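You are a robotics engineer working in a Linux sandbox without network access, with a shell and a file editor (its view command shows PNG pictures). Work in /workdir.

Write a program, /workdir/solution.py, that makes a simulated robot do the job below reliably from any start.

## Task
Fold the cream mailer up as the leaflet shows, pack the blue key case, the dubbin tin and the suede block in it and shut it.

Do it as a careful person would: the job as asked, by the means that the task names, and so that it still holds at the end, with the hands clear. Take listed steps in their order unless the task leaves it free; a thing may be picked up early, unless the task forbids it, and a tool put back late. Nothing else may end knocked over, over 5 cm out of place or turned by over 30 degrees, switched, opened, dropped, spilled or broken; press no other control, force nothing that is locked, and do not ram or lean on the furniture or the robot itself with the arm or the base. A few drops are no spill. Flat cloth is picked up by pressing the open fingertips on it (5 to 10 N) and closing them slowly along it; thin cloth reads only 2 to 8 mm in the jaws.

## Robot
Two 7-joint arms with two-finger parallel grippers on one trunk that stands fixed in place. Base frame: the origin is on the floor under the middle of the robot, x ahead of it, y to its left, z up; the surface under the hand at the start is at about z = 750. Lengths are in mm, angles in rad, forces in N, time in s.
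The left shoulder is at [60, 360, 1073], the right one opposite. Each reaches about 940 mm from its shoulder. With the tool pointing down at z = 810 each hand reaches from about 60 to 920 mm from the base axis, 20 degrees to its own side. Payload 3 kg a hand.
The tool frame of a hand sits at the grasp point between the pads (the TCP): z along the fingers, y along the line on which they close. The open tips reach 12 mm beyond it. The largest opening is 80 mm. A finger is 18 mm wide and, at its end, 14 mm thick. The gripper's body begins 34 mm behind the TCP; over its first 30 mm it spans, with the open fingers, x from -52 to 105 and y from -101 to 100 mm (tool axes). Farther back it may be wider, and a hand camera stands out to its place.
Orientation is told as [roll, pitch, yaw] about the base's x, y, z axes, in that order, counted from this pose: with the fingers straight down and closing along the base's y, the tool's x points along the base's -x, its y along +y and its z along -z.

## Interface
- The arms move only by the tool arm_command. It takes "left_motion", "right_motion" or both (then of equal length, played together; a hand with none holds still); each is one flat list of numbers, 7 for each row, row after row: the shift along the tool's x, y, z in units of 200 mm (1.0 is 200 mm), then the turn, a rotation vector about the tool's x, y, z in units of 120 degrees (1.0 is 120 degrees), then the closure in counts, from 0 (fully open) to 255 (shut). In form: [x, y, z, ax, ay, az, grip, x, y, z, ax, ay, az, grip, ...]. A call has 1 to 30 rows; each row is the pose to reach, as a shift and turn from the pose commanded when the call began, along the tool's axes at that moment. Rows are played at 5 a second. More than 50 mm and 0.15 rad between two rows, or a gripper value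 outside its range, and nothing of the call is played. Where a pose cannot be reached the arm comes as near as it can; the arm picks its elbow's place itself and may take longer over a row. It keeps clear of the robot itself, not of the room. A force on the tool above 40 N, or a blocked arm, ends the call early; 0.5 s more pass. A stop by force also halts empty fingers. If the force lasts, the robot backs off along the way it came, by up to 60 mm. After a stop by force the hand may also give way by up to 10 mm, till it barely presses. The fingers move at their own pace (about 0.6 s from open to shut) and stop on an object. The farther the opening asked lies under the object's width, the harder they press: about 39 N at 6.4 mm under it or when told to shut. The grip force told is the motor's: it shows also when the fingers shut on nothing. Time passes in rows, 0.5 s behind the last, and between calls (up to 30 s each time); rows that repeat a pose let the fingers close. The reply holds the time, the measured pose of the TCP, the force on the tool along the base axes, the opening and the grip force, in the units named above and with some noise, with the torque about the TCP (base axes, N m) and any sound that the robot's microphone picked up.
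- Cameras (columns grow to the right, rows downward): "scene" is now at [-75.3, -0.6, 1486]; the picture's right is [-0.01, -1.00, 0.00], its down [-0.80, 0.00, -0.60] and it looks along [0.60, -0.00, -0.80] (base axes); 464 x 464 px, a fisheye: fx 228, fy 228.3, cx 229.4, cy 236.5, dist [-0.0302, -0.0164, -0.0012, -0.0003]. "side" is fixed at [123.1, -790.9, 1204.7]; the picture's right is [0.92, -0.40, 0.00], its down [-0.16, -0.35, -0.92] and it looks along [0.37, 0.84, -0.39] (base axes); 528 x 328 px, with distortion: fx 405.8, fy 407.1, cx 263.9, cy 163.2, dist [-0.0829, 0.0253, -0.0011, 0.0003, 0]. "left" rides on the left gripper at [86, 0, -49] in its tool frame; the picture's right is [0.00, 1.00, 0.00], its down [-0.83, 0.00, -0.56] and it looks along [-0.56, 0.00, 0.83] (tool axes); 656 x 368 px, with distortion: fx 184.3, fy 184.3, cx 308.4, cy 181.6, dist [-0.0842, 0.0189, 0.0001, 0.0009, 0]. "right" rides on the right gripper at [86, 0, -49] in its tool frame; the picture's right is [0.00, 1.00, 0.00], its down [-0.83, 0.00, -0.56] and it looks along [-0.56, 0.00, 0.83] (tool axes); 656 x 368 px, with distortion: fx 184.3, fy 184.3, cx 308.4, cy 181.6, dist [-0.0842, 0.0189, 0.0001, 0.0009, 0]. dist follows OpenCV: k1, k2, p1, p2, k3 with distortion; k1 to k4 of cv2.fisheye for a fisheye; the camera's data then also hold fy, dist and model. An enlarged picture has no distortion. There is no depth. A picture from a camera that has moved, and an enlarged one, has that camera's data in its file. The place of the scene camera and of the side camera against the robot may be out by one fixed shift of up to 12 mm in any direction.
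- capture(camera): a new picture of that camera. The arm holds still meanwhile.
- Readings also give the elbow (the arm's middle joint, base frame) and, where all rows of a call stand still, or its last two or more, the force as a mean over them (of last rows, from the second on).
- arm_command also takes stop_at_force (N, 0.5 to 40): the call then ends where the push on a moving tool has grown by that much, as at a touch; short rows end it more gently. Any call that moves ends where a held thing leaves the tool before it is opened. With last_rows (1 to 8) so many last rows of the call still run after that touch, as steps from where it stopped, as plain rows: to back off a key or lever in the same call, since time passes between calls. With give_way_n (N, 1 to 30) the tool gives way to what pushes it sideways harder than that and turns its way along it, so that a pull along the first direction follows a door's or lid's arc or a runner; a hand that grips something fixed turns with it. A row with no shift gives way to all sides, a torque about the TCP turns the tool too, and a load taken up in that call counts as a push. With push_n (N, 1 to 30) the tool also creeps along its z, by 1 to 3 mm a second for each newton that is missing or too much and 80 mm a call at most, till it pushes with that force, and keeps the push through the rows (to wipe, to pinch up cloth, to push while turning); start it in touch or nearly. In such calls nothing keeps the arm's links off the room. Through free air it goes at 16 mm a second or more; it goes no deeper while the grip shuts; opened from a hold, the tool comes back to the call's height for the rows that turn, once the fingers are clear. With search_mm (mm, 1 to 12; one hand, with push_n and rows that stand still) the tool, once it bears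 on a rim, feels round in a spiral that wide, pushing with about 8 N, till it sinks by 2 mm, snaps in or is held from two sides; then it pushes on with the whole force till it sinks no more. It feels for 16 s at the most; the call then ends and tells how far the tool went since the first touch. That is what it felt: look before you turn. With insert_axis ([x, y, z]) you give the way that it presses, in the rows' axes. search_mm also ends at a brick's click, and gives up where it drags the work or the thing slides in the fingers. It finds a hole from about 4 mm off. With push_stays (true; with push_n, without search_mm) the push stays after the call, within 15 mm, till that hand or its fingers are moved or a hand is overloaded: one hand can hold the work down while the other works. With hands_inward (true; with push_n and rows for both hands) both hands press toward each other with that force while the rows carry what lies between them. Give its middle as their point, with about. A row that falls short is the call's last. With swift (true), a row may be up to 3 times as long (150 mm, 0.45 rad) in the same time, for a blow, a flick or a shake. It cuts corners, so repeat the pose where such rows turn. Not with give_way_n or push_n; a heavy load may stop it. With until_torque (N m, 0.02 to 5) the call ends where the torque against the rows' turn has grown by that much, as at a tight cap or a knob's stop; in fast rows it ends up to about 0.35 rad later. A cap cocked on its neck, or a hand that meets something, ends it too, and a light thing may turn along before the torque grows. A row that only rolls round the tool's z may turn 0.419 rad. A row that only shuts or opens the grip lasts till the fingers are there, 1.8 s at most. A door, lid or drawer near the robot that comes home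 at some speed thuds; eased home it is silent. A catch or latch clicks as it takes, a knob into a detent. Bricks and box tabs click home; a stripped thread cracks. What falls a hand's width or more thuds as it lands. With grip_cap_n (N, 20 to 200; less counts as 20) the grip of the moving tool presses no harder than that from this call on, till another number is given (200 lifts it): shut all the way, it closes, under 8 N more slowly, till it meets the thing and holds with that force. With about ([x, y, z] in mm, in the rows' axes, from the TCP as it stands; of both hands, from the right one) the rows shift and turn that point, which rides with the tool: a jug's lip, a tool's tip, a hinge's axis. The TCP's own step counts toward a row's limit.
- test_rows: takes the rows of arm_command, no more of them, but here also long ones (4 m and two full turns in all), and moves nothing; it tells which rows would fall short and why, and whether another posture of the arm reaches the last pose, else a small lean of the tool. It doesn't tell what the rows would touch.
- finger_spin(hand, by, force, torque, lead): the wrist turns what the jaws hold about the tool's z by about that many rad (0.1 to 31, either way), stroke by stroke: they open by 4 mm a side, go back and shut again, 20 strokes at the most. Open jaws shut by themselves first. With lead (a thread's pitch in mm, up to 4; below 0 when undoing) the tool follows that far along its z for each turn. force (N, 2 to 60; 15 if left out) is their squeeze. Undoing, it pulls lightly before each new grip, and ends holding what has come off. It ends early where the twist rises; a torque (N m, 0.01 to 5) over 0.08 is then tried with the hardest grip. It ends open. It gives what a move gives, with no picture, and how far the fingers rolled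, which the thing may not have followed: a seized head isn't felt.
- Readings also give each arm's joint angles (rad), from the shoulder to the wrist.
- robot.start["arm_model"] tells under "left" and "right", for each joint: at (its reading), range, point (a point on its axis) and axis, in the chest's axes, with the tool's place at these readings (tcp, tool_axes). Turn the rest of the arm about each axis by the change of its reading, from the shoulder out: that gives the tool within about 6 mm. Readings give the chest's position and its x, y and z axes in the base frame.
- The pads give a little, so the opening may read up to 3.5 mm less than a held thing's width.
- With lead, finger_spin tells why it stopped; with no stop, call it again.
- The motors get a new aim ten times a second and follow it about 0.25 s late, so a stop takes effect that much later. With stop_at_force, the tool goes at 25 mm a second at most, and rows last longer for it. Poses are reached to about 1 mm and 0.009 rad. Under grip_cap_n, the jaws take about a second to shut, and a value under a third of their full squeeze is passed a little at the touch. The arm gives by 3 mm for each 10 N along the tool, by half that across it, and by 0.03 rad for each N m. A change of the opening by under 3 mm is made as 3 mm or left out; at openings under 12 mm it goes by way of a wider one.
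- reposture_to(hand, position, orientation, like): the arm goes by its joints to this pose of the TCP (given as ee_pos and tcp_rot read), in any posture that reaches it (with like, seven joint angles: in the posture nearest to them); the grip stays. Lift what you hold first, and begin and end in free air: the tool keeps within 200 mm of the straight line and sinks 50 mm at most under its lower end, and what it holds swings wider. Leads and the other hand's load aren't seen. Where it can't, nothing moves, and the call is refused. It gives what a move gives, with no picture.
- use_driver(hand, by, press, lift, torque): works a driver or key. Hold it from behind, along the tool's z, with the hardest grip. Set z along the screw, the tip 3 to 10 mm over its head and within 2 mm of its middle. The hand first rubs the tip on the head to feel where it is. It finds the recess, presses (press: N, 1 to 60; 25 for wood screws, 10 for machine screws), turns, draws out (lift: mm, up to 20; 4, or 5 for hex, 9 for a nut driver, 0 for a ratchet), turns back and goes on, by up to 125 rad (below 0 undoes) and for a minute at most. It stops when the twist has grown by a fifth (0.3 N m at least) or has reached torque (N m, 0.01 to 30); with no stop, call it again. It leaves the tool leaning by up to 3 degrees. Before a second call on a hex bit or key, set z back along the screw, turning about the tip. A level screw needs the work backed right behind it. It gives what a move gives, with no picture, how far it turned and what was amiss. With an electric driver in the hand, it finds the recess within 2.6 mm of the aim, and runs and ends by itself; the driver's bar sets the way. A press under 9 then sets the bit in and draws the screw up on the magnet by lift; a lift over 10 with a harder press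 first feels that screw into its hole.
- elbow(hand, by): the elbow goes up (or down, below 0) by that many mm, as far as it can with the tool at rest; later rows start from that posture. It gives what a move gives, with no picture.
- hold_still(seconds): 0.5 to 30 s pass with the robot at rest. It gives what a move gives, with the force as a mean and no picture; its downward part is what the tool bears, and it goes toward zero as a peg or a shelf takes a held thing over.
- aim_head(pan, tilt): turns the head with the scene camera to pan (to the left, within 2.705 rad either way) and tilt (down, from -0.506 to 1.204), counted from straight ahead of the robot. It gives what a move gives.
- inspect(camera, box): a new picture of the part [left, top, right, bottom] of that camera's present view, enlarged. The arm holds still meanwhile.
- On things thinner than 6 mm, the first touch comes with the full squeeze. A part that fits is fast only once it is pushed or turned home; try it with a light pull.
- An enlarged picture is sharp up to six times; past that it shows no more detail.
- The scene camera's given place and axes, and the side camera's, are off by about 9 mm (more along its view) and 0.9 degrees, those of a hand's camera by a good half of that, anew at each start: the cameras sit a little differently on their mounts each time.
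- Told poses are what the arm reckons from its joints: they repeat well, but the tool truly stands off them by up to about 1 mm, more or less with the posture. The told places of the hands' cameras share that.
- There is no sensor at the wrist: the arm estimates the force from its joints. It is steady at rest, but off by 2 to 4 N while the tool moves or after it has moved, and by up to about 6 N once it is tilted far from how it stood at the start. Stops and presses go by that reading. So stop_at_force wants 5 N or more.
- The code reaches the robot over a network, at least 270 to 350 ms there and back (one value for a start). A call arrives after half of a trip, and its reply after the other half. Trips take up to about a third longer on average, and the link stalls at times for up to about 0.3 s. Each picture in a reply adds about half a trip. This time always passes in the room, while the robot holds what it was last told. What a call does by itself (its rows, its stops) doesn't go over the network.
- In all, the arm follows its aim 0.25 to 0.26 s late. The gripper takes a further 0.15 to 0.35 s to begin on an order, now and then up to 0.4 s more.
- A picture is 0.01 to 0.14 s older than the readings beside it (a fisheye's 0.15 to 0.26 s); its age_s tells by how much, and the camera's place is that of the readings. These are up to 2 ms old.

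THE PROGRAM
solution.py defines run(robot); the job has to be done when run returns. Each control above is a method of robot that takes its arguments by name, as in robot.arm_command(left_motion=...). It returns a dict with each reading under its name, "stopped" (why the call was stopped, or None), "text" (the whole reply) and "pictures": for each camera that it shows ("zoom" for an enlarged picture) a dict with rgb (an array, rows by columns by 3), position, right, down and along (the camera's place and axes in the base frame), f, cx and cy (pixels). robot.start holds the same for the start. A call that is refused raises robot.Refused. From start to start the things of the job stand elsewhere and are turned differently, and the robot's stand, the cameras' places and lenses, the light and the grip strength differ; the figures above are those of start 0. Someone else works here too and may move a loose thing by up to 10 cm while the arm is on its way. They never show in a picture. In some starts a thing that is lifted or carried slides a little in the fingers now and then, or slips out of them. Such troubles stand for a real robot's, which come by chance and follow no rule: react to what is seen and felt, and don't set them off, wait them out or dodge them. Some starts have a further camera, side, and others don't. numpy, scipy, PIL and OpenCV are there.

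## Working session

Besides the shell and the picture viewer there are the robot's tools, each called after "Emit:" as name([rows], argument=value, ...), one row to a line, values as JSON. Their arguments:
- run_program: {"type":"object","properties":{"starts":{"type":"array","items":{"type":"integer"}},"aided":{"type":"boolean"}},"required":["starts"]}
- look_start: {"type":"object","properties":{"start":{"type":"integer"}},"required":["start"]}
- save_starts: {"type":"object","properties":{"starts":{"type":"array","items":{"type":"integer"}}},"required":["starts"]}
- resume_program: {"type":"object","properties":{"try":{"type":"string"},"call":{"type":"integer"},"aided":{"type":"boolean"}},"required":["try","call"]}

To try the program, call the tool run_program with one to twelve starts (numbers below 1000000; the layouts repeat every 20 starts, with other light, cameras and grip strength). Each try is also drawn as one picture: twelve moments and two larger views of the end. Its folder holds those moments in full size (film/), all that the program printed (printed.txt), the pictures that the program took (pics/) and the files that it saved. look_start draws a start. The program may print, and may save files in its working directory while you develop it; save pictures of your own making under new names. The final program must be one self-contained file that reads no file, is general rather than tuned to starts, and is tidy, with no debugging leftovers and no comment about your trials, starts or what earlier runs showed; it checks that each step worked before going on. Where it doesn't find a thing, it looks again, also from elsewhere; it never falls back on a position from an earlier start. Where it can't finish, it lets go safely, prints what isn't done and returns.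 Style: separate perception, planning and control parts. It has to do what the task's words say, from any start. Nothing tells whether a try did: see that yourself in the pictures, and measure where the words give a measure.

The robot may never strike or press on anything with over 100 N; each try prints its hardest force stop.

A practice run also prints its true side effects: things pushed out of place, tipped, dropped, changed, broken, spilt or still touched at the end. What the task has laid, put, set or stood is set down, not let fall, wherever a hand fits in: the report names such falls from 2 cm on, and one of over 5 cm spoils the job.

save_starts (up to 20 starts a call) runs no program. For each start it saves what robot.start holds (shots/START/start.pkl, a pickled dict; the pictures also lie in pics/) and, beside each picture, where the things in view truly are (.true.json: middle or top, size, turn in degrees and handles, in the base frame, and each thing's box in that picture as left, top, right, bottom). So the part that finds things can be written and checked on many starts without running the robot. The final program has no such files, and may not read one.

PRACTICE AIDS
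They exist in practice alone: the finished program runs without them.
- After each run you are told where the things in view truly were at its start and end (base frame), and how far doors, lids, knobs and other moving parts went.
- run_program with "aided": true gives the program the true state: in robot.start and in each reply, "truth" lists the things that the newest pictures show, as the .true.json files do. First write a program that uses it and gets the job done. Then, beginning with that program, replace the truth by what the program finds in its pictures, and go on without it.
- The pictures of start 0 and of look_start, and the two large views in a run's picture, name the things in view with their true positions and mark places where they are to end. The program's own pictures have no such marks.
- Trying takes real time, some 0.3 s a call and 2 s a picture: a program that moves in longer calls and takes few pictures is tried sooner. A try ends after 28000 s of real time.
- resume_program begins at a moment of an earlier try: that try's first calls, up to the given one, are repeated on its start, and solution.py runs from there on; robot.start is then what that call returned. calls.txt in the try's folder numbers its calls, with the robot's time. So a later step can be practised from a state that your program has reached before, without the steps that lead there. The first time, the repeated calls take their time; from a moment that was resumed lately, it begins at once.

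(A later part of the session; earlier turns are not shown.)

```bash
cd /workdir; cat src/d_control.py
```

```text
# =================================================================================================
# Control
# =================================================================================================

MAX_ROWS = 30
# An open tray has the rims of a shut box too, so the last look starts from a lid that sprang back.
SPRUNG_LID = {'lid': 45, 'tuck': 67, 'left wing': 97, 'right wing': 103}


class Failed(Exception):
    """A step did not work and could not be put right."""


class Blocked(Exception):
    """A motion ended early."""


class Overloaded(Blocked):
    """The robot stopped a motion because of the force on a hand."""


class OutOfReach(Blocked):
    """The arm could not follow a motion."""


class Arms:
    """Turns aims into rows for the robot and keeps its latest readings."""

    def __init__(self, robot):
        self.robot, self.reading = robot, robot.start
        self.told = {hand: self.at(hand) for hand in HANDS}
        self.leaflet, self.clicks = None, 0
        self.models = {hand: Arm(robot.start['arm_model'][hand], robot.start['chest position'])
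                       for hand in HANDS}
        self.postures = {hand: standby_postures(hand, self.models[hand], self.posture(hand))
                         for hand in HANDS}

    def posture(self, hand):
        return self.reading[f'{hand}_joint angles']

    def at(self, hand):
        rotation = Rotation.from_euler('xyz', self.reading[f'{hand}_tcp_rot']).as_matrix()
        return Aim(np.array(self.reading[f'{hand}_ee_pos']), rotation @ tool(180),
                   self.reading[f'{hand}_grip_width'])

    def settle(self, hand):
        self.told[hand] = jaws(self.at(hand), self.told[hand].width)

    def rows(self, hand, steps):
        tcp, axes, _ = self.told[hand]
        return [float(number) for step in steps for number in (
            *((step.tcp - tcp) @ axes / 200),
            *(Rotation.from_matrix(axes.T @ step.axes).as_rotvec(degrees=True) / 120),
            np.clip(255 * (1 - step.width / 80), 0, 255))]

    def send(self, steps, options):
        """Make one call. Return the number of rows that were played, and why it ended early."""
        self.reading = self.robot.arm_command(
            **{f'{hand}_motion': self.rows(hand, own) for hand, own in steps.items()}, **options)
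        self.told.update({hand: own[-1] for hand, own in steps.items()})
        self.clicks += str(self.reading.get('heard')).count('click')
        stopped = self.reading['stopped']
        if stopped or 'out of reach' in self.reading['text']:
            for hand in steps:
                self.settle(hand)
            if not stopped:
                raise OutOfReach('a pose was out of reach')
            self.press_again(*(hand for hand in HANDS if hand not in steps))
        row = re.search(r'row (\d+)', stopped or '')
        return int(row[1]) if row else MAX_ROWS, stopped

    def press_again(self, *hands):
        """A stop leaves both arms slack; a hand that was holding the work takes up its aim again."""
        for hand in hands:
            wanted = self.told[hand]
            self.settle(hand)
            if np.linalg.norm(wanted.tcp - self.told[hand].tcp) > 2:
                steps = between(self.told[hand], wanted, 3, 2)
                self.send({hand: steps[:MAX_ROWS - 1] + [wanted]}, {})

    def play(self, strokes, speed=200, carrying=False, jolts=0, **options):
        """Play a stroke on one hand or on both.

        Card that slips from the jaws does not end it, nor do up to `jolts` stops by force.
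        """
        while any(strokes.values()):
            steps = {hand: through([self.told[hand], *aims], speed / 5, 8)
                     for hand, aims in strokes.items()}
            count = max(map(len, steps.values()))
            steps = {hand: own + own[-1:] * (count - len(own)) for hand, own in steps.items()}
            done, stopped = self.send({hand: own[:MAX_ROWS] for hand, own in steps.items()}, options)
            if stopped and 'held thing' not in stopped:
                done, jolts = done - 1, jolts - 1
            if stopped and (carrying or jolts < 0):
                raise Overloaded(stopped) if 'force' in stopped else Blocked(stopped)
            strokes = {hand: own[done:] for hand, own in steps.items()}

    def travel(self, goals):
        """Move through free air."""
        self.play({hand: route(hand, self.told[hand], goal, self.leaflet)
                   for hand, goal in goals.items()})
        for hand in goals:
            self.settle(hand)

    def reposture(self, hand, posture):
        """Go to the standby joint by joint."""
        tcp, axes, _ = standby(hand)
        try:
            self.reading = self.robot.reposture_to(
                hand=hand, position=tcp.tolist(), like=posture.tolist(),
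                orientation=Rotation.from_matrix(axes @ tool(180)).as_euler('xyz').tolist())
        except self.robot.Refused as refusal:
            raise OutOfReach(refusal) from refusal
        self.settle(hand)

    def stand_by(self, *hands):
        away = [hand for hand in hands
                if len(between(self.told[hand], standby(hand), 5, 2)) > 1]
        try:
            self.travel({hand: standby(hand) for hand in away})
        except OutOfReach:
            for hand in away:
                self.reposture(hand, self.postures[hand][0])

    def reaches(self, hand, aims):
        """Ask the robot whether it would get through some aims from its present posture."""
        way = route(hand, self.told[hand], aims[0]) + through(aims, 39, 7.9)
        picks = np.linspace(0, len(way) - 1, min(len(way), MAX_ROWS)).round().astype(int)
        try:
            reply = self.robot.test_rows(**{f'{hand}_motion': self.rows(hand, [way[i] for i in picks])})
        except self.robot.Refused:
            return True
        return 'fall short' not in reply['text']

    def prepare(self, hand, aims, keep_off=()):
        """At the standby, take a posture that will do for all of some aims."""
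        self.stand_by(hand)
        other_arm = self.models[OTHER[hand]].spine(np.array([self.posture(OTHER[hand])]))[0]
        ranked = ranked_postures(hand, self.models[hand],
                                 np.vstack([self.posture(hand), self.postures[hand]]), aims,
                                 np.array([*other_arm, *keep_off]))
        for posture in ranked[:4] + ranked[:1]:
            if np.abs(posture - self.posture(hand)).max() > 0.02:
                self.reposture(hand, posture)
            if self.reaches(hand, aims):
                return

    def set_out(self, hand, aims):
        self.prepare(hand, aims)
        self.travel({hand: aims[0]})


class Hand:
    """One hand, playing strokes on the mailer."""

    def __init__(self, name, job):
        self.name, self.job, self.arms = name, job, job.arms
        self.flipped = False

    def own(self, target):
        target = flipped(target) if self.flipped else target
        return mirrored(target) if self.name == 'left' else target

    def in_world(self, stroke):
        return {self.name: [placed(self.job.mailer, self.own(target)) for target in stroke]}

    def play(self, stroke, speed=200, **options):
        self.arms.play(self.in_world(stroke), speed, **options)

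    def travel(self, target):
        self.arms.travel({self.name: placed(self.job.mailer, self.own(target))})

    def prepare(self, *strokes):
        self.arms.prepare(self.name, self.in_world(sum(strokes, []))[self.name])

    def set_out(self, *strokes):
        """Go to where the first stroke begins, in a posture that will do for all of them."""
        self.prepare(*strokes)
        self.travel(strokes[0][0])

    def press(self, steps, force, speed=200):
        """Go on step by step until the hand pushes down with this force."""
        for step in steps:
            if self.push > force:
                break
            try:
                self.play([step, step], speed)
            except Overloaded:
                break

    def back_off(self):
        """Let go and draw back, whatever the hand was doing."""
        here = self.arms.at(self.name)
        opened = jaws(here, min(80, here.width + 25))
        drawn = drawn_back(moved(opened, 6 * Z), 70)
        for stroke in ([moved(opened, 6 * Z)] * 3, [drawn, moved(drawn, 70 * Z)]):
            with suppress(Blocked):
                self.arms.play({self.name: stroke}, 120, grip_cap_n=200)
        self.arms.settle(self.name)

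    @property
    def held(self):
        return self.own(unplaced(self.job.mailer, self.arms.told[self.name]))

    @property
    def measured(self):
        return self.own(unplaced(self.job.mailer, self.arms.at(self.name)))

    @property
    def width(self):
        return self.arms.at(self.name).width

    @property
    def height(self):
        return tip_of(self.arms.at(self.name))[2] - TABLE_Z

    @property
    def grip(self):
        return self.arms.reading[f'{self.name}_finger_force']

    @property
    def force(self):
        force = self.arms.reading[f'{self.name}_contact_force'] @ self.job.mailer.axes
        return force * (SIDE[self.name], 1, 1)

    @property
    def push(self):
        return self.force[2]


class Eyes:
    """Takes the pictures and keeps the corrections of the cameras' mounts."""

    def __init__(self, robot, arms):
        self.robot, self.arms = robot, arms
        self.wholes = {hand: (View(hand, robot.start['pictures'][hand]), arms.at(hand))
                       for hand in HANDS}
        self.reset()

    def reset(self):
        self.mounts = {camera: np.zeros(6) for camera in ('scene', *HANDS)}

    def view(self, camera, picture):
        return View(camera, picture, self.mounts[camera], [self.arms.at(hand) for hand in HANDS])

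    def overview(self):
        self.robot.aim_head(pan=0.0, tilt=0.93)
        view = self.view('scene', self.robot.capture(camera='scene')['pictures']['scene'])
        self.wholes['scene'] = view, None
        return view

    def closeup(self, camera, points, margin=0):
        """An enlarged picture of the part of a camera's view that holds some points."""
        whole, then = self.wholes[camera]
        points = np.vstack([points + (x, y, 0) for x, y in rectangle(-margin, margin, -margin, margin)])
        if camera == 'scene':
            self.robot.aim_head(pan=0.0, tilt=0.93)
        else:
            now = self.arms.at(camera)
            points = (points - now.tcp) @ now.axes @ then.axes.T + then.tcp
        pixels, size = whole.project(points), np.array([whole.width, whole.height])
        low = np.clip(pixels.min(0) - 8, 0, size - 60)
        high = np.clip(pixels.max(0) + 8, low + 60, size)
        reply = self.robot.inspect(camera=camera, box=[int(edge) for edge in (*low, *high)])
        return self.view(camera, reply['pictures']['zoom'])


class Job:
    """The steps of the task, each checked before the next begins."""

    def __init__(self, robot):
        self.arms = Arms(robot)
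        self.eyes = Eyes(robot, self.arms)
        self.left, self.right = Hand('left', self), Hand('right', self)
        self.mailer = self.bench = self.near = self.far = None
        self.things, self.locked = {}, set()

    def steps(self):
        return [('look the table over', self.survey),
                ('clear the work place', self.clear_place),
                ('stand the front wall up', self.stand_front),
                ('stand the back wall up', self.stand_back),
                ('turn the ears in', self.turn_ears),
                ('roll the right wall over', self.roll_first_wall),
                ('roll the left wall over', self.roll_second_wall),
                ('pack the things', self.pack),
                ('turn the left wing in', self.turn_left_wing),
                ('shut the lid', self.shut)]

    def let_go(self):
        for hand in (self.left, self.right):
            hand.back_off()
            hand.flipped = False

    def start_over(self):
        """With both hands out of the way, see anew how everything lies."""
        self.stand_by(self.left, self.right)
        if self.bench:
            self.look_anew()
            for name in self.things:
                if not (self.in_box(name) and self.fold('lid') > 20):
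                    self.things[name] = self.locate(name)

    # ----- looking -------------------------------------------------------------------------------

    def look(self, expected=None, cameras=('scene', *HANDS)):
        """Bring the mailer up to date; `expected` holds guesses for the folds just worked on."""
        guess = self.mailer.folded(expected or {})
        for margin in (0, 40, 120, 120):
            outline = np.vstack(guess.outlines() + self.mailer.outlines())
            views = [self.eyes.closeup(camera, outline, margin) for camera in cameras]
            found = fit_mailer(guess, views, list(expected or {}))
            if share_shown(found, views) < 0.33:
                cameras = ('scene', *HANDS)
            elif np.linalg.norm(found.origin - guess.origin) > 20 + margin / 2:
                guess = found
            else:
                self.mailer = found
                return
        raise Failed('the mailer does not show')

    def look_anew(self):
        """Look with no fold taken for granted, but those inside a locked wall."""
        self.look({name: self.fold(name) for name in list(PANELS)[1:]
                   if 'wing' in name or name.split()[0] not in self.locked})

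    def locate(self, name, camera='scene'):
        """Look for a thing where it was last seen, then all over the table with each camera."""
        def find(camera, near, reach):
            view = self.eyes.closeup(camera, np.array([near]), reach - 20)
            return (find_on_table(view, name, near, reach, self.mailer, self.bench)
                    or camera == 'scene' and len(self.locked) == 2
                    and find_in_box(view, name, self.mailer))

        if name in self.things and (found := find(camera, self.things[name].origin, 150)):
            return found
        self.stand_by(self.left, self.right)
        for camera, middle in product(('scene', *HANDS), self.bench.patches()):
            if found := find(camera, middle, 250):
                return found
        raise Failed(f'the {name} does not show')

    def fold(self, name):
        return self.mailer.folds[name]

    def until(self, done, action, hands, tries, trouble):
        """Repeat an action until it has worked, drawing the hands back whenever it is blocked."""
        for _ in range(tries):
            if done():
                return
            try:
                action()
            except Blocked:
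                for hand in hands:
                    hand.back_off()
                self.look_anew()
        if not done():
            raise Failed(trouble)

    def stand_by(self, *hands):
        self.arms.stand_by(*(hand.name for hand in hands))

    def survey(self):
        self.arms.stand_by(*HANDS)
< truncated lines 367-512 >
...ont(90, 35, 0, 30)[-1])
            self.arms.set_out(hand.name, [placed(self.mailer, hand.own(Pry('front').look())),
                                          *(placed(pose, grip) for pose in leg)])
            self.look(cameras=('scene', hand.name))
            self.pinch(hand, pinch_front(self.fold('front'), 35, 0, 30))
            grip = hand.own(hand.held)
            self.arms.play({hand.name: [placed(pose, moved(grip, 1.5 * Z))
                                        for pose in finely([self.mailer, *leg[1:]])]
                            + [placed(leg[-1], grip)]})
            self.mailer = Mailer(leg[-1].x, leg[-1].y, leg[-1].yaw, self.mailer.folds)
            hand.play(unpinch(hand.held, 64))
            self.arms.settle(hand.name)
            self.look({'front': self.fold('front') + 2}, ('scene', hand.name))

        self.until(there, draw, [self.left, self.right], 4, 'the blank did not slide into place')
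        self.left.flipped = self.right.flipped = False
        self.stand_by(self.left, self.right)
        self.look()

    def hold_flat(self, hand):
        stroke = hand.in_world(press_flat())[hand.name]
        self.arms.prepare(hand.name, stroke, over_floor(self.mailer))
        hand.travel(press_flat()[0])
        hand.play(press_flat())
        hand.play([moved(hand.held, np.clip((hand.push - 17) / 2.6, -4, 3) * Z)] * 2)

    def leave_flat(self, hand):
        hand.play(lift_off(hand.held))
        self.stand_by(hand)

    def stand_front(self):
        hand = self.front_hand(self.mailer.yaw)

        def hook():
            self.pry(hand, 'front')
            hand.set_out([Pry('front').look()], hook_front(20), bend_front(hook_front(20)[-1]))
            hand.play(hook_front(self.fold('front')), grip_cap_n=20)
            hand.play([hand.held] * 2 + bend_front(hand.held), grip_cap_n=200)
            hand.travel(Pry('front').look())
            self.look({'front': 60}, ('scene', hand.name))

        self.until(lambda: self.fold('front') > 52, hook, [hand], 4, 'the front wall does not stand')
        hand.flipped = False

    def stand_back(self):
        def crease():
            way_in, push, steps, away = crease_front(self.fold('front'))
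            self.right.set_out(way_in, push, steps, away)
            self.right.play(push, 80)
            self.right.press(steps, 12, 15)
            self.right.play(away, 100)
            self.stand_by(self.right)
            self.look({'front': 75}, ('scene', 'right'))

        def swing():
            if self.fold('back') + self.fold('lid') > 20:
                raise Failed('the lid has bent instead of the back wall')
            self.pry(self.right, 'tuck')
            hook, push, steps, away = raise_back(self.fold('tuck'))
            self.right.set_out([Pry('tuck').look()], hook, push, steps, away)
            self.right.play(hook)
            self.right.play(push, 120)
            self.right.press(steps, 24, 12)
            self.right.play(away, 120)
            self.stand_by(self.right)
            self.look({'back': 75, 'lid': 0}, ('scene', 'right'))

        if self.fold('back') > 55:
            return
        self.slide(self.near)
        self.hold_flat(self.left)
        self.until(lambda: self.fold('front') > 68, crease, [self.right], 2,
                   'the front wall springs back')
        self.until(lambda: self.fold('back') > 55, swing, [self.right], 3,
                   'the back wall does not stand')
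        self.leave_flat(self.left)

    def turn_ears(self):
        self.slide(self.far)
        for worker, holder in ((self.right, self.left), (self.left, self.right)):
            self.hold_flat(holder)
            for wall in ('back', 'front'):
                ear = f'{worker.name} {wall} ear'

                def sweep():
                    way_in, turning, away = (fold_back_ear(self.fold('back')) if wall == 'back'
                                             else fold_front_ear())
                    worker.set_out(way_in, turning, away)
                    worker.play(way_in[1:])
                    worker.play(turning, 100)
                    worker.play(away)
                    self.stand_by(worker)
                    self.look({ear: 80, wall: 72}, ('scene', worker.name))

                self.until(lambda: self.fold(ear) > 65, sweep, [worker], 3, f'the {ear} springs back')
            self.leave_flat(holder)

    # ----- the side walls ------------------------------------------------------------------------

    def hold_front(self, hand):
        stroke = pinch_front(self.fold('front'), 60, -30, 36)
        hand.set_out(stroke, tip_blank(stroke[-1], [12]))
        self.pinch(hand, stroke[1:])

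    def leave_front(self, hand):
        hand.play(unpinch(hand.held, 56))
        self.stand_by(hand)

    def raise_flat_wall(self, worker, holder):
        """Tip the blank so that the worker gets under the side wall, and stand that up."""
        self.hold_front(holder)
        level = holder.held
        worker.set_out([ramp((235, 0, 110)), ramp((212, 0, 64))], raise_wall(), *roll_wall())
        self.arms.play({**holder.in_world(tip_blank(level, (4, 8, 12))),
                        **worker.in_world([ramp((235, 0, 66))])})
        worker.play([ramp((212, 0, 64))])
        self.arms.play({**holder.in_world(tip_blank(level, (9, 6, 3, 0))),
                        **worker.in_world([ramp((x, 0, 64)) for x in (210, 208, 205, 201)])})
        worker.play(raise_wall(), 120)

    def rolled(self, side):
        return (abs(self.fold(f'{side} outer') - 90) < 10
                and abs(self.fold(f'{side} top') + self.fold(f'{side} inner') - 180) < 20)

    def lock(self, hand):
        """Lean on the rolled wall and shut the jaws, which sweeps its tabs into their slots."""
        def play(width, *heights):
            hand.play([astride_wall(z, width) for z in heights], jolts=1, grip_cap_n=200)

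        for depth in (15.5, 13.5, 17) * 2:
            play(15, 26, 26, 26, 23, 21, 19, 17.5, depth)
            play(3, *[depth] * 5)
            if hand.width > 11:
                play(3, 19, 21, 23, 25, 25, 25, 23, 21, 19, depth)
            if not 7 < hand.width < 17:
                return
            play(3, 13, 11, 10, 10, 14, 17)
            play(15, 17, 17, 17)
            self.arms.settle(hand.name)
            play(15, 17, 15, 13, 11, 9, 9)
            hand.press([astride_wall(z, 15) for z in (7, 5.5)], 26)
            clicked = self.arms.clicks > 2 * len(self.locked)
            if hand.height < (19 if clicked else 18):
                self.locked.add(hand.name)
                return

    def roll_and_lock(self, hand):
        """Take a side wall from wherever it is to where its tabs are home."""
        outer, top, inner = (self.fold(f'{hand.name} {part}') for part in ('outer', 'top', 'inner'))
        self.locked.discard(hand.name)
        if self.rolled(hand.name):
            hand.set_out(clear_wall()[::-1])
            hand.play(clear_wall()[::-1])
        else:
            over, down, sweep = roll_wall()
            upright = raise_wall_again(outer) + over if top + inner < 60 else straddle_wall(outer)
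            hand.set_out([beside_wall()], upright, down, sweep)
            hand.play(upright, 120, jolts=1)
            hand.play(down + sweep, jolts=3, grip_cap_n=200)
        self.lock(hand)
        hand.play([astride_wall(20, hand.held.width)] + clear_wall())
        self.stand_by(hand)

    def look_at_wall(self, side):
        self.look({f'{side} {part}': 90 for part in ('outer', 'top', 'inner', 'front ear', 'back ear')}
                  | {'front': 88, 'back': 88})

    def lift_wall(self, worker, holder):
        side = worker.name

        def lift():
            self.raise_flat_wall(worker, holder)
            worker.play(lower_wall(), 150)
            self.leave_front(holder)
            self.stand_by(worker)
            self.look({f'{side} outer': 43, f'{side} top': 1, f'{side} inner': 1,
                       'front': max(80, self.fold('front'))})

        self.until(lambda: self.fold(f'{side} outer') > 25, lift, [worker, holder], 4,
                   f'the {side} wall stays flat')

    def roll_first_wall(self):
        def roll():
            way_in, squeeze = square_walls()
            self.left.set_out(to_level(), way_in, squeeze, leave_walls())
            self.left.play(to_level() + way_in)
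            idle = self.left.push
            self.left.play(squeeze)
            self.left.press([moved(squeeze[-1], -depth * Z) for depth in (1, 2, 3)], idle + 9)
            self.roll_and_lock(self.right)
            self.left.play(leave_walls())
            self.stand_by(self.left)
            self.look_at_wall('right')

        self.look()
        self.lift_wall(self.right, self.left)
        self.until(lambda: 'right' in self.locked and self.rolled('right'), roll,
                   [self.right, self.left], 3, 'the right wall does not lock')

    def roll_second_wall(self):
        def roll():
            self.hold_front(self.right)
            self.roll_and_lock(self.left)
            self.leave_front(self.right)
            self.look_at_wall('left')

        self.lift_wall(self.left, self.right)
        self.until(lambda: 'left' in self.locked and self.rolled('left'), roll,
                   [self.left, self.right], 3, 'the left wall does not lock')

    # ----- packing and shutting ------------------------------------------------------------------

    def in_box(self, name):
        x, y, _ = self.mailer.to_local(self.things[name].origin)
        return abs(x) < 80 and abs(y) < 50

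    def put_in(self, name):
        hand = self.hand_for(self.things[name])
        gate = placed(self.mailer, gateway(SIDE[hand.name]))
        way = [placed(self.mailer, target) for target in into_box(*BERTHS[name])]
        grasp = self.grasp_for(name, to_pack=True).open
        self.arms.set_out(hand.name, [jaws(moved(gate, 40 * Z), 80), *route(hand.name, gate, grasp),
                                      *route(hand.name, grasp, gate), *way])
        grasp = jaws(self.pick_up(name, hand, to_pack=True).open, 0)
        lifted = moved(grasp, 40 * Z)
        across = route(hand.name, lifted, gate, self.arms.leaflet)
        self.arms.play({hand.name: [moved(grasp, 8 * Z), lifted, *across, *way, way[-1]]},
                       carrying=True)
        out = [jaws(target, hand.width + 6) for target in way[-1:] * 3 + way[-3::-1]]
        self.arms.play({hand.name: out + [jaws(moved(gate, 40 * Z), 80)]}, 150)
        self.things[name] = Frame(*tip_of(way[-1])[:2], self.mailer.yaw + 90)
        self.stand_by(hand)
        self.look()
        self.things[name] = self.locate(name)

    def pack(self):
        for name in BERTHS:
            self.until(lambda: self.in_box(name), lambda: self.put_in(name), [self.left, self.right],
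                       6, f'the {name} is not in the box')

    def clamp_wing(self, hand):
        """Fold a wing flat against the lid and keep both between the jaws."""
        way_in, folding = fold_wing(max(0, self.fold(f'{hand.name} wing') - 3))
        hand.set_out(beside_wing(), way_in, folding, leave_wing(folding[-1]), lean_on_wall(),
                     beside_wing()[::-1])
        hand.play(beside_wing() + way_in)
        hand.play(folding, 80)

    def turn_left_wing(self):
        def turn_wing():
            self.hold_front(self.right)
            self.clamp_wing(self.left)
            self.left.play([self.left.held] * 4)
            self.left.play(leave_wing(self.left.held) + beside_wing()[:1], 120)
            self.stand_by(self.left)
            self.leave_front(self.right)
            self.look({'left wing': 95})

        self.until(lambda: self.fold('left wing') > 89, turn_wing, [self.left, self.right], 3,
                   'the left wing springs back')

    def take_tuck(self, lid):
        """Fold the tuck flap in and keep it and the lid between the left hand's jaws."""
        way_in, folding = fold_tuck(self.fold('tuck'), lid)
        self.left.set_out(over_tuck(), way_in, folding, lower_lid(lid), press_lid())
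        self.left.play(over_tuck() + way_in)
        self.left.play(folding, 80)

    def hold_box(self):
        hand, idle = self.right, self.right.push
        hand.play(lean_on_wall())
        hand.press([moved(hand.held, -depth * Z) for depth in np.arange(2, 15, 2)], idle + 21)

    def gather_flaps(self):
        """With the lid upright, turn the right wing and the tuck flap in."""
        self.turn_left_wing()
        self.hold_front(self.left)
        self.clamp_wing(self.right)
        self.leave_front(self.left)
        self.look({'right wing': 172}, ('scene', 'left'))
        self.take_tuck(0)
        self.left.play(lower_lid(0)[:1] * 3)
        self.right.play(leave_wing(self.right.held), 120)
        self.right.play(lean_on_wall()[:1])
        self.look({'right wing': 103, 'tuck': 110}, ('scene', 'right'))
        if self.fold('right wing') < 89:
            raise Failed('the right wing springs back')

    def tuck_in(self, lid):
        self.left.play(lower_lid(lid), 80)
        for stroke in let_tuck_go():
            self.left.play(stroke)

    def shut(self):
        """Shut the lid from upright, from where it has sprung back to, or from nearly home."""
        left, right, lid = self.left, self.right, self.fold('lid')
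        if lid < 20:
            self.gather_flaps()
            self.hold_box()
            self.tuck_in(0)
        else:
            right.set_out(beside_wing(), lean_on_wall())
            right.play(beside_wing() + lean_on_wall()[:1])
            self.hold_box()
            if lid < 70:
                self.take_tuck(lid)
                self.look({'tuck': 112}, ('scene', 'right'))
                self.tuck_in(lid)
            else:
                way_in = over_tuck() + [drawn_back(press_lid()[0], 70)]
                left.set_out(way_in, press_lid())
                left.play(way_in)
        left.play(press_lid(), 60, jolts=1)
        left.play(lift_off(left.held))
        self.stand_by(left)
        right.play(lean_on_wall()[1::-1] + beside_wing()[:1])
        self.stand_by(right)
        self.look(SPRUNG_LID)
        if self.fold('lid') < 85:
            raise Failed('the lid stands open')


def attempt(job, step):
    """Do a step, taking it up again after trouble. Return the trouble that remains, if any."""
    trouble = None
    for _ in range(3):
        try:
            if trouble:
                job.start_over()
            step()
            return None
        except (Failed, Blocked, job.arms.robot.Refused) as error:
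            trouble = error
            job.let_go()
    return trouble


def run(robot):
    job = Job(robot)
    steps = job.steps()
    for number, (_, step) in enumerate(steps):
        if trouble := attempt(job, step):
            print(f'Stopped: {trouble}. Not done: {", ".join(name for name, _ in steps[number:])}.')
            return
    print('The mailer is folded, packed and shut.')
```

```bash
cd /workdir; sed -n 365,515p src/d_control.py
```

```text
    def survey(self):
        self.arms.stand_by(*HANDS)
        self.eyes.reset()
        overview = self.eyes.overview()
        self.mailer, match = find_flat_blank(overview)
        if match < 0.4:
            raise Failed('the blank does not show')
        views = [self.eyes.closeup('scene', self.mailer.to_world(1.1 * FLAT_OUTLINE))]
        for azimuth in (180, 0):
            self.arms.travel({hand: over_blank(hand, self.mailer, azimuth) for hand in HANDS})
            views += [self.eyes.closeup(hand, self.mailer.to_world(1.1 * FLAT_OUTLINE))
                      for hand in HANDS]
        self.mailer = calibrate(self.mailer, views)
        if share_shown(self.mailer, views) < 0.5:
            raise Failed('the cameras disagree about the blank')
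        self.arms.stand_by(*HANDS)
        self.bench = find_bench(overview, self.mailer)
        self.arms.leaflet = self.bench.leaflet_points()
        self.near, self.far = work_places(self.bench)
        for name in THING_SIZE:
            self.things[name] = self.locate(name)

    # ----- moving the things ---------------------------------------------------------------------

    def hand_for(self, place):
        return self.left if place.y > self.far.y else self.right

    def obstacles(self, name):
        others = [thing_points(other, thing) for other, thing in self.things.items() if other != name]
        return np.vstack([card_points(self.mailer), self.arms.leaflet, *others])

    def grasp_for(self, name, to_pack):
        thing = self.things[name]
        return choose_grasp(self.hand_for(thing).name, name, thing, self.obstacles(name), to_pack)

    def pick_up(self, name, hand, to_pack):
        """Look at a thing from just above it and take it between the jaws."""
        for _ in range(4):
            before = self.things[name]
            self.arms.travel({hand.name: drawn_back(self.grasp_for(name, to_pack).open, 100)})
            self.things[name] = self.locate(name, hand.name)
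            if self.hand_for(self.things[name]) is not hand:
                raise Blocked(f'the {name} lies on the other side')
            if np.linalg.norm(self.things[name].origin - before.origin) < 20:
                break
        grasp = self.grasp_for(name, to_pack)
        self.arms.travel({hand.name: drawn_back(grasp.open, 60)})
        self.arms.play({hand.name: [drawn_back(grasp.open, 22)] * 2})
        self.arms.play({hand.name: [grasp.open] + [jaws(grasp.open, 0)] * 4}, 50, grip_cap_n=200)
        if abs(hand.width - grasp.span + 1.5) > 5:
            raise Blocked(f'the jaws missed the {name}')
        return grasp

    def park(self, name, swept):
        def place_for(grasp):
            others = [thing for other, thing in self.things.items() if other != name]
            return parking_aim(hand.name, name, grasp, swept, self.far, self.bench, others)

        hand = self.hand_for(self.things[name])
        self.work_alone(hand)
        grasp = self.grasp_for(name, to_pack=False)
        self.arms.prepare(hand.name, route(hand.name, grasp.open, place_for(grasp)))
        grasp = self.pick_up(name, hand, to_pack=False)
        held, goal = jaws(grasp.open, 0), place_for(grasp)
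        across = route(hand.name, moved(held, 32 * Z), moved(goal, 32 * Z), self.arms.leaflet)
        self.arms.play({hand.name: [moved(held, 8 * Z), moved(held, 32 * Z), *across,
                                    moved(goal, 8 * Z), goal]}, carrying=True)
        self.things[name] = Frame(*tip_of(goal)[:2], 0.0)
        opened = jaws(goal, grasp.open.width)
        self.arms.play({hand.name: [opened] * 3 + [drawn_back(opened, 100)]})
        self.arms.settle(hand.name)
        self.things[name] = self.locate(name, hand.name)

    def clear_place(self):
        """Move the things that lie where the blank or the hands will go, or are hard to take."""
        poses = slide_path(self.mailer, self.near, self.bench) + [self.mailer, self.far]
        swept = np.vstack([card_points(Mailer(pose.x, pose.y, pose.yaw))[::3] for pose in poses])

        def out_of_the_way(name):
            xy = self.things[name].origin[None, :2]
            return (parking_room(name, xy, swept, self.far, self.bench, [])[0] > 0
                    and self.grasp_for(name, to_pack=True).merit > 5)

        for name in THING_SIZE:
            self.until(lambda: out_of_the_way(name), lambda: self.park(name, swept),
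                       [self.hand_for(self.things[name])], 4, f'the {name} is in the way')

    # ----- the front and back walls --------------------------------------------------------------

    def work_alone(self, hand):
        self.arms.stand_by(OTHER[hand.name])

    def front_hand(self, goal_yaw):
        name, turned = front_grip(self.mailer, goal_yaw)
        hand = getattr(self, name)
        self.work_alone(hand)
        hand.flipped = turned
        return hand

    def lever(self, hand, pry):
        hand.play(pry.straddle(), grip_cap_n=200)
        for _ in range(5):
            rock, shift = pry.levelling(hand.measured), pry.easing(hand.force)
            if not rock and np.abs(shift / (0.5, 0.5, 0.9)).max() < 1:
                break
            hand.play([moved(pry.rocked(hand.held, rock), shift)] * 2)
        held = jaws(hand.held, hand.width)
        width = held.width - 4
        hand.play([jaws(moved(held, -0.05 * row * Z), width) for row in range(1, 5)], grip_cap_n=20)
        stiffness = np.clip(hand.grip / max(hand.width - width, 1), 1.5, 4)
        for leg in pry.tilts():
            closing = (pry.SQUEEZE - hand.grip) / stiffness
            width -= max(closing, 3.05) if closing > 1.5 else 0
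            stroke = [pry.lifted(held, angle) for angle in leg]
            hand.play([jaws(step, width) for step in stroke + stroke[-1:]])
            if hand.grip < 2:
                break
            held = moved(held, min(pry.easing(hand.force)[2] + 1, 0) * Z)
        hand.play(pry.leave(jaws(hand.held, hand.width)), jolts=1, grip_cap_n=200)
        self.arms.settle(hand.name)

    def pry(self, hand, flap):
        """Lift the edge of a flap that lies flat, far enough to get a finger under it."""
        def lift():
            pry = Pry(flap, self.fold(flap))
            hand.set_out([pry.look()], pry.straddle(), [pry.lifted(pry.straddle()[-1], 34)])
            self.look(cameras=('scene', hand.name))
            self.lever(hand, Pry(flap, self.fold(flap)))
            self.look({flap: self.fold(flap) + 12}, ('scene', hand.name))

        self.until(lambda: self.fold(flap) >= Pry.ENOUGH[flap], lift, [hand], 12,
                   f'the {flap} flap stays flat')

    def pinch(self, hand, stroke):
        hand.play(stroke, jolts=1, grip_cap_n=200)
        if not 0.8 < hand.width < 6:
            raise Blocked('the jaws missed the front wall')

    def slide(self, goal):
        """Draw the blank to a place by its standing front wall."""
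        def there():
            return (np.hypot(self.mailer.x - goal.x, self.mailer.y - goal.y) < 12
                    and abs(wrap(self.mailer.yaw - goal.yaw)) < 5)

        def draw():
            leg = split_path(slide_path(self.mailer, goal, self.bench))[0]
            hand = self.front_hand(leg[-1].yaw)
            grip = hand.own(pinch_front(90, 35, 0, 30)[-1])
            self.arms.set_out(hand.name, [placed(self.mailer, hand.own(Pry('front').look())),
                                          *(placed(pose, grip) for pose in leg)])
            self.look(cameras=('scene', hand.name))
```

```bash
cd /workdir; cat dev/lg.sh; dev/lg.sh 057_start63 3 | tail -60 | cut -c1-220
```

```text
#!/bin/bash
# lg.sh RUN [STEP] : short log
f=$(find /workdir/runs/$1 -name log.txt); n=1; [ -n "$2" ] && n=$(grep -n "STEP $2" $f | head -1 | cut -d: -f1)
sed -n "$n,\$p" $f | sed -E "s/ (${3:-lb|lf|rb|rf|rI|rO|rT|lI|lO|lT})=[0-9]+(\[[-+0-9]+\])?//g" | grep -v -E "reposture|stand_by|test" | cut -c1-190
   look 1s s0.81 at (384.9 91.0 -90.3) err (-1.0 -0.9 -0.3) F=77 T=21
#177 336s lever:1891 L(-203.0 -2.3 4.7)(0 1 21) w69.7 R(-19.3 244.1 9.0)(6 3 14) w68.3 g2 | (1 0 2) y0 t0 T=25 
#178 337s lever:1896 L(-203.0 -2.3 4.7)(0 2 21) w69.7 R(-19.4 244.3 8.5)(6 2 20) w68.5 g3 | (1 0 2) y0 t0 T=25 
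#179 338s lever:1896 L(-203.0 -2.4 4.7)(-0 1 21) w69.7 R(-19.7 244.5 8.2)(5 2 24) w68.5 g2 | (1 0 2) y0 t0 T=25 
#180 339s lever:1896 L(-203.0 -2.4 4.7)(-0 1 21) w69.7 R(-19.7 244.5 8.2)(5 2 24) w68.5 g3 | (1 0 2) y0 t0 T=25 
#181 340s lever:1896 L(-203.0 -2.4 4.7)(0 2 21) w69.7 R(-19.7 244.5 8.2)(3 2 25) w68.5 g2 | (1 0 2) y0 t0 T=25 
#182 342s lever:1899 L(-203.0 -2.4 4.7)(-0 1 21) w69.7 R(-19.7 244.3 8.2)(4 2 25) w68.3 g12 | (1 0 2) y0 t0 T=24 
#183 344s lever:1905 L(-203.0 -2.4 4.7)(0 2 21) w69.7 R(-19.5 242.1 14.0)(4 1 24) w66.5 g7 | (1 0 2) y0 t0 T=36 
#184 346s lever:1905 L(-203.0 -2.4 4.7)(-0 1 21) w69.7 R(-19.6 239.6 18.2)(4 -1 26) w63.9 g7 | (1 0 2) y0 t0 T=45 
#185 347s lever:1905 L(-203.0 -2.4 4.7)(-0 2 21) w69.7 R(-19.8 237.2 21.9)(6 2 27) w60.5 g8 | (1 0 2) y0 t0 T=55 
#186 348s lever:1905 L(-203.0 -2.4 4.7)(-0 1 21) w69.7 R(-20.1 234.2 25.2)(5 2 26) w56.8 g4 | (1 0 2) y0 t0 T=63 
#187 351s lever:1909 L(-202.9 -2.5 4.7)(-0 0 22) w69.7 R(30.6 236.3 149.1)(0 2 1) w78.0 | (2 -1 2) y0 t0 F=78 T=30 
   look 2s s0.77 at (383.5 90.9 -90.7) err (-1.3 -1.0 -0.7) F=77 T=30
#193 363s swing:1997 L(-203.0 -2.2 4.7)(0 -3 23) w69.7 R(29.1 236.3 149.3)(-0 1 1) w78.0 | (2 1 2) y1 t0 F=78 T=30 
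#194 370s swing:1998 L(-203.0 -2.1 4.7)(-0 -2 23) w69.7 R(20.4 -48.4 186.7)(-2 5 4) w44.2 | (2 1 2) y1 t0 B=104 F=78 L=9 T=35 
#195 373s swing:1998 L(-203.0 -2.1 4.7)(-0 -2 22) w69.7 R(19.6 -68.8 154.0)(-1 1 7) w0.0 g24 | (2 2 1) y1 t0 F=78 L=10 T=51 
#196 375s swing:1999 R(18.9 15.6 70.4)(-4 5 3) w0.0 g24 | (-1 39 1) y9 t0 B=32 F=77 L=127 T=51 lW=-1 rW=-1 !! stopped in row 9 (left hand): the force on the tool passed its limit at 40 N (th
#197 376s press_again:1507 L(-202.7 -1.4 4.7)(2 2 20) w69.7 | (-1 39 2) y9 t0 B=33 F=77 L=126 T=50 lW=-1 rW=-1 
#198 378s back_off:1626 L(-202.7 -1.4 4.7)(2 3 20) w69.7 R(18.2 11.9 76.8)(-5 2 4) w24.6 | (-1 39 2) y9 t0 B=24 F=77 L=132 T=55 lW=-1 rW=-1 
#199 380s back_off:1626 L(-202.7 -1.4 4.7)(2 2 20) w69.7 R(19.2 56.9 201.4)(-4 2 2) w25.1 | (-1 39 2) y9 t0 B=27 F=77 L=74 T=44 lW=-1 rW=-1 
   look 8s s0.63 at (421.6 91.6 -82.3) err (-0.7 -0.4 -0.3) B=27 F=76 L=74 T=44 rf=-1
   look 11s s0.62 at (421.5 91.6 -82.3) err (-0.7 -0.4 -0.4) B=27 F=76 L=73 T=43 rf=-1
TROUBLE Failed('the lid has bent instead of the back wall')
#208 406s back_off:1626 L(-205.8 -9.6 10.2)(-0 1 -1) w79.8 | (1 0 1) y0 t0 B=27 F=77 L=73 T=44 rW=-1 
#209 408s back_off:1626 L(-220.5 -7.9 148.8)(0 -0 1) w79.8 j4:7 | (1 0 1) y0 t0 B=27 F=77 L=73 T=44 rW=-1 
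#210 409s back_off:1626 R(21.9 17.1 207.0)(-2 3 2) w49.9 | (1 0 1) y0 t0 B=27 F=77 L=73 T=44 rW=-1 
#211 411s back_off:1626 R(28.6 60.7 331.6)(0 2 1) w49.9 | (1 0 1) y0 t0 B=27 F=77 L=73 T=44 rW=-1 
   look 12s s0.65 at (421.3 91.7 -82.4) err (-0.6 -0.6 -0.4) B=26 F=77 L=74 T=44 rO=-1
   blue key case by scene(2) at (676 416 -0) err (-0.5 -1.5 -0.5) z 8.0 tilt 0 local (-290 295)
   dubbin tin by scene(2) at (493 -189 -3) err (-3.0 0.1 -53.0) z 8.0 tilt 0 local (288 37)
   suede block by scene(2) at (682 -188 90) err (-4.0 0.1 -0.5) z 8.0 tilt 0 local (312 225)
#225 442s draw:1939 L(-14.3 -68.8 151.3)(-0 -0 2) w79.8 | (1 1 1) y0 t0 B=27 F=77 L=73 T=44 rW=-1 
   look 1s s0.58 at (420.9 91.6 -82.5) err (-0.6 -0.9 -0.3) B=30[+3] F=78 L=71 T=44 rO=-1
#229 448s draw:1942 L(-34.7 -55.6 31.9)(1 -0 -1) w2.8 g30 | (-0 1 2) y0 t0 B=27 F=89 L=71 T=44 
#230 451s draw:1944 L(-46.3 -95.2 31.9)(-1 -0 1) w2.8 g30 | (-5 -44 2) y-8 t0 B=27 F=89 L=71 T=44 
#231 454s draw:1948 L(-35.3 -55.7 131.6)(1 -1 1) w63.7 j4:8 | (-1 1 1) y1 t0 B=27 F=78 L=71 T=44 
   look 2s s0.54 at (376.6 91.8 -89.8) err (-1.1 -0.2 -0.5) B=30[+2] F=79 L=69 T=44 rO=-1
   look 2s s0.65 at (376.5 91.8 -89.8) err (-1.2 -0.5 -0.8) B=27 F=78 L=72 T=44 rO=-1
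#242 472s hold_flat:1960 L(-203.4 0.4 71.3)(-0 -1 1) w69.7 j4:5 | (1 0 1) y1 t0 B=27 F=78 L=71 T=44 rW=-1 
#243 474s hold_flat:1961 L(-203.3 0.2 4.8)(-1 2 21) w69.7 | (1 0 1) y1 t0 B=27 F=78 L=71 T=44 
#244 476s hold_flat:1962 L(-203.3 0.2 4.9)(-1 2 14) w69.7 | (1 0 1) y1 t0 B=27 F=78 L=71 T=44 
TROUBLE Failed('the lid has bent instead of the back wall')
#245 477s back_off:1626 L(-203.2 0.2 10.9)(-1 -1 -0) w79.6 | (1 0 1) y1 t0 B=27 F=78 L=71 T=44 
#246 479s back_off:1626 L(-217.1 0.3 148.9)(-0 1 -1) w79.6 j4:5 | (1 0 1) y1 t0 B=27 F=78 L=71 T=44 rW=-1 
#247 481s back_off:1626 R(389.1 102.0 393.5)(-1 2 -1) w80.0 | (1 0 1) y1 t0 B=27 F=78 L=71 T=44 rW=-1 
#248 483s back_off:1626 R(407.5 101.9 530.9)(0 3 -0) w80.0 | (1 0 1) y1 t0 B=27 F=78 L=71 T=44 rW=-1 
   look 9s s0.65 at (376.8 91.4 -89.7) err (-0.8 -0.6 -0.7) B=27 F=78 L=72 T=43 lf=-1 rO=-1
   blue key case by scene(2) at (676 416 -0) err (-0.5 -1.5 -0.5) z 8.0 tilt 0 local (-325 301)
   dubbin tin by scene(2) at (493 -189 4) err (-3.0 0.1 -46.0) z 8.0 tilt 0 local (281 118)
   suede block by scene(2) at (682 -188 90) err (-4.0 0.1 -0.5) z 8.0 tilt 0 local (281 308)
   look 2s s0.65 at (376.9 91.6 -89.7) err (-1.0 -0.5 -0.7) B=27 F=78 L=72 T=43 lf=-1 rO=-1
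#266 514s hold_flat:1960 L(-203.5 -0.5 71.8)(-1 0 -0) w69.7 j4:5 | (1 0 1) y1 t0 B=27 F=78 L=71 T=44 rW=-1 
#267 517s hold_flat:1961 L(-203.9 0.3 4.7)(-1 -1 18) w69.5 | (1 0 2) y1 t0 B=27 F=78 L=71 T=44 
#268 518s hold_flat:1962 L(-203.9 0.3 4.7)(-1 -1 17) w69.5 | (1 0 1) y1 t0 B=27 F=78 L=71 T=44 
TROUBLE Failed('the lid has bent instead of the back wall')
#269 520s back_off:1626 L(-204.1 0.3 10.4)(0 0 -1) w80.0 | (1 0 1) y1 t0 B=27 F=78 L=71 T=44 
#270 522s back_off:1626 L(-218.6 1.1 149.5)(-1 -0 0) w80.0 j4:5 | (1 0 1) y1 t0 B=27 F=78 L=71 T=44 rW=-1 
#271 523s back_off:1626 R(389.1 102.0 393.5)(1 3 -1) w80.0 | (1 0 1) y1 t0 B=27 F=78 L=71 T=44 rW=-1 
#272 525s back_off:1626 R(406.6 101.6 531.3)(0 2 0) w80.0 | (1 0 1) y1 t0 B=27 F=78 L=71 T=44 rW=-1 
FAILED Failed('the lid has bent instead of the back wall')
```

```bash
cd /workdir; grep -n "^class Pry" -A75 src/c_planning.py; grep -n "^def raise_back" -A40 src/c_planning.py
```

```text
225:class Pry:
226-    """Lifting a flap by its edge.
227-
228-    One fingertip lies against the edge while the other presses the card behind the crease. The
229-    jaws squeeze lightly and the hand rocks on the pressing finger, so that the edge goes up with it.
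230-    """
231-    # The flap's direction, its crease, its length and the place along it for the fingers.
232-    FLAPS = {'front': (-1, -56.5, 60.3, -35), 'tuck': (1, 227, 54, -20)}
233-    ENOUGH = {'front': 20, 'tuck': 23}      # the fold at which a finger gets under the flap
234-    PRESS = 26.0        # N on the card
235-    SQUEEZE = 12.5      # N on the edge; with much more the pressing finger skids
236-
237-    def __init__(self, flap, angle=0.0):
238-        self.out, self.crease, self.length, self.x = self.FLAPS[flap]
239-        self.reach, height = self.length * cos(angle), self.length * sin(angle)
240-        self.flat = height < 4
241-        self.behind = min(17, 76 - self.reach)
242-        self.raised = max(0, height - 9)
243-        self.slant = np.degrees(np.arcsin(self.raised / (self.reach + self.behind + 11)))
244-
245-    def look(self):
246-        return aim((self.x + 50, self.crease + self.out * 10, 150), tool(0), 80)
247-
248-    def straddle(self):
249-        width = self.reach + self.behind
250-
251-        def at(gap, z, tilt):
252-            return aim((self.x, self.crease + self.out * (self.reach + gap), z + self.raised),
253-                       tool(0, 0, self.out * (tilt + self.slant)), width, -self.out * width / 2)
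254-
255-        return ([at(6, z, -3.5) for z in (60, 7, 7, 4.5, 3, 2)] + [at(gap, 1, -3.5) for gap in (4, 2, 0)]
256-                + [at(-2, *step) for step in ((0.8, -3), (0.5, -2), (-0.5, -1), (-2.5, 0.5),
257-                                              (-5, 1), (-5, 1))])
258-
259-    def rocked(self, held, angle):
260-        pivot = held.tcp + held.axes @ (0, self.out * (held.width / 2 + 11), 9)
261-        return swung(held, pivot, X, self.out * angle)
262-
263-    def easing(self, force):
264-        """The shift that leaves the right press and next to no drag on the card."""
265-        return (force - (0, 2 * self.out, self.PRESS)) * (0.13, 0.13, 0.38)
266-
267-    def levelling(self, measured):
268-        """The rocking that brings the free fingertip to just above the table."""
269-        below = self.out * measured.axes[2, 1] * (measured.width + 14)
270-        if not self.flat or 1.45 < below < 1.9:
271-            return 0.0
272-        return min(0.5, np.degrees((below - 1.7) / (measured.width + 14)))
273-
274-    def tilts(self):
275-        """The rocking that lifts the flap, in legs between which the squeeze is topped up."""
276-        legs = ((2, 5, 8, 12, 16), (19, 22), (25, 28), (31, 34))
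277-        return [[max(0, tilt - self.slant) for tilt in leg] for leg in legs if leg[-2] > self.slant]
278-
279-    def lifted(self, held, angle):
280-        return moved(self.rocked(held, angle),
281-                     -self.out * 3 * np.radians(angle) * Y - min(angle / 12, 1.5) * Z)
282-
283-    def leave(self, held):
284-        return [jaws(moved(held, z * Z), held.width + 4) for z in (5, 12, 18)] + [
285-            aim((self.x, self.crease + self.out * (self.length - 36), 45), tool(0), 78), self.look()]
286-
287-
288-def front_spot(x, up, angle):
289-    return spot('front', x, -56.5 - up, angle)
290-
291-
292-def hook_front(angle):
293-    """Get a pad under the lifted front wall and close the jaws until it stands between them."""
294-    x, edge = -35, front_spot(0, 60.3, angle)[1]
295-
296-    def under(y, z, width):
297-        return aim((x, y, z), tool(0), width, across=width / 2)
298-
299-    def holding(fold, up=46, width=None):
300-        natural = (PAD + BOARD * cos(fold)) * cos(fold) / sin(fold) + BOARD * sin(fold)
343:def raise_back(tuck):
344-    """Hook the tuck flap and swing the lid up, then push the back wall far inward."""
345-    x = 20
346-
347-    def point(along, back, lid, flap=0):
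348-        y = 56.5 + along
349-        name = 'back' if y < 117.3 else 'lid' if y < 227 else 'tuck'
350-        return spot(name, x, y, *(back, lid, flap)[:('back', 'lid', 'tuck').index(name) + 1])
351-
352-    def rear(place, width, tilt=0, up=0.0):
353-        return aim(place, tool(0, 0, tilt), width, across=-width / 2, up=up)
354-
355-    def shut(along, back, lid, tilt):
356-        return aim(point(along, back, lid), tool(0, 0, tilt), 0, across=12)
357-
358-    edge = point(224.8, 0, 0, tuck)[1]
359-    hook = [rear((x, edge + 7, z), 58, -2) for z in (60, 6, 6, 3, 1.2)]
360-    hook += [rear((x, edge - 3, 1.2), 58, -2)] * 3 + [rear((x, edge - 9, 3), 58)]
361-    swing = [rear(point(209, back, min(10, back + 4), tuck + 6), 44 if back > 4 else 58, 0, 17.5)
362-             for back in (0, 3, 6, 10, 15, 22, 30, 38, 45, 52, 60, 68, 75)]
363-    swing += [rear(point(along, back, 10, tuck + 5), 44, tilt)
364-              for back, tilt, along in ((85, -5, 196), (95, -15, 196), (105, -28, 198),
365-                                        (112, -37, 200), (118, -42, 200))]
366-    swing += [rear(point(200, 118, 10, tuck + 5), width, -42) for width in (33, 22, 11, 0, 0, 0)]
367-    push = [shut(165, 118, 8, -42), shut(125, 120, 6, -42), shut(85, 124, 3, -38),
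368-            shut(54, 130, 0, -28)]
369-    steps = [shut(53, back, 0, -20) for back in (138, 144, 150, 155)]
370-    away = [shut(53, 135, 0, -25), shut(55, 115, 0, -40), shut(60, 95, 0, -52),
371-            aim((x, 142, 102), tool(0, 0, -40), 0), aim((210, 150, 200), tool(0), 0)]
372-    return hook + swing, push, steps, away
373-
374-
375-# Fold of a back ear, and with it the hand's azimuth, lean and tilt and the height of the touch.
376-BACK_EAR_TURN = np.array([(-5, 18, -28, 2, 29), (25, 0, -29, 0, 29), (55, -17, -30, -2, 29),
377-                          (85, -35, -26, -6, 32), (100, -48, -20, -8, 35), (115, -60, -15, -7, 36),
378-                          (130, -70, -12, -5, 36), (145, -82, -11, -3, 36), (160, -90, -12, -6, 35)])
379-
380-
381-def fold_back_ear(back):
382-    """Sweep the ear round with one finger of the open hand: the way in, the sweep, the way out."""
383-    def at(fold, offset=(0, 0, 0), wall=78):
```

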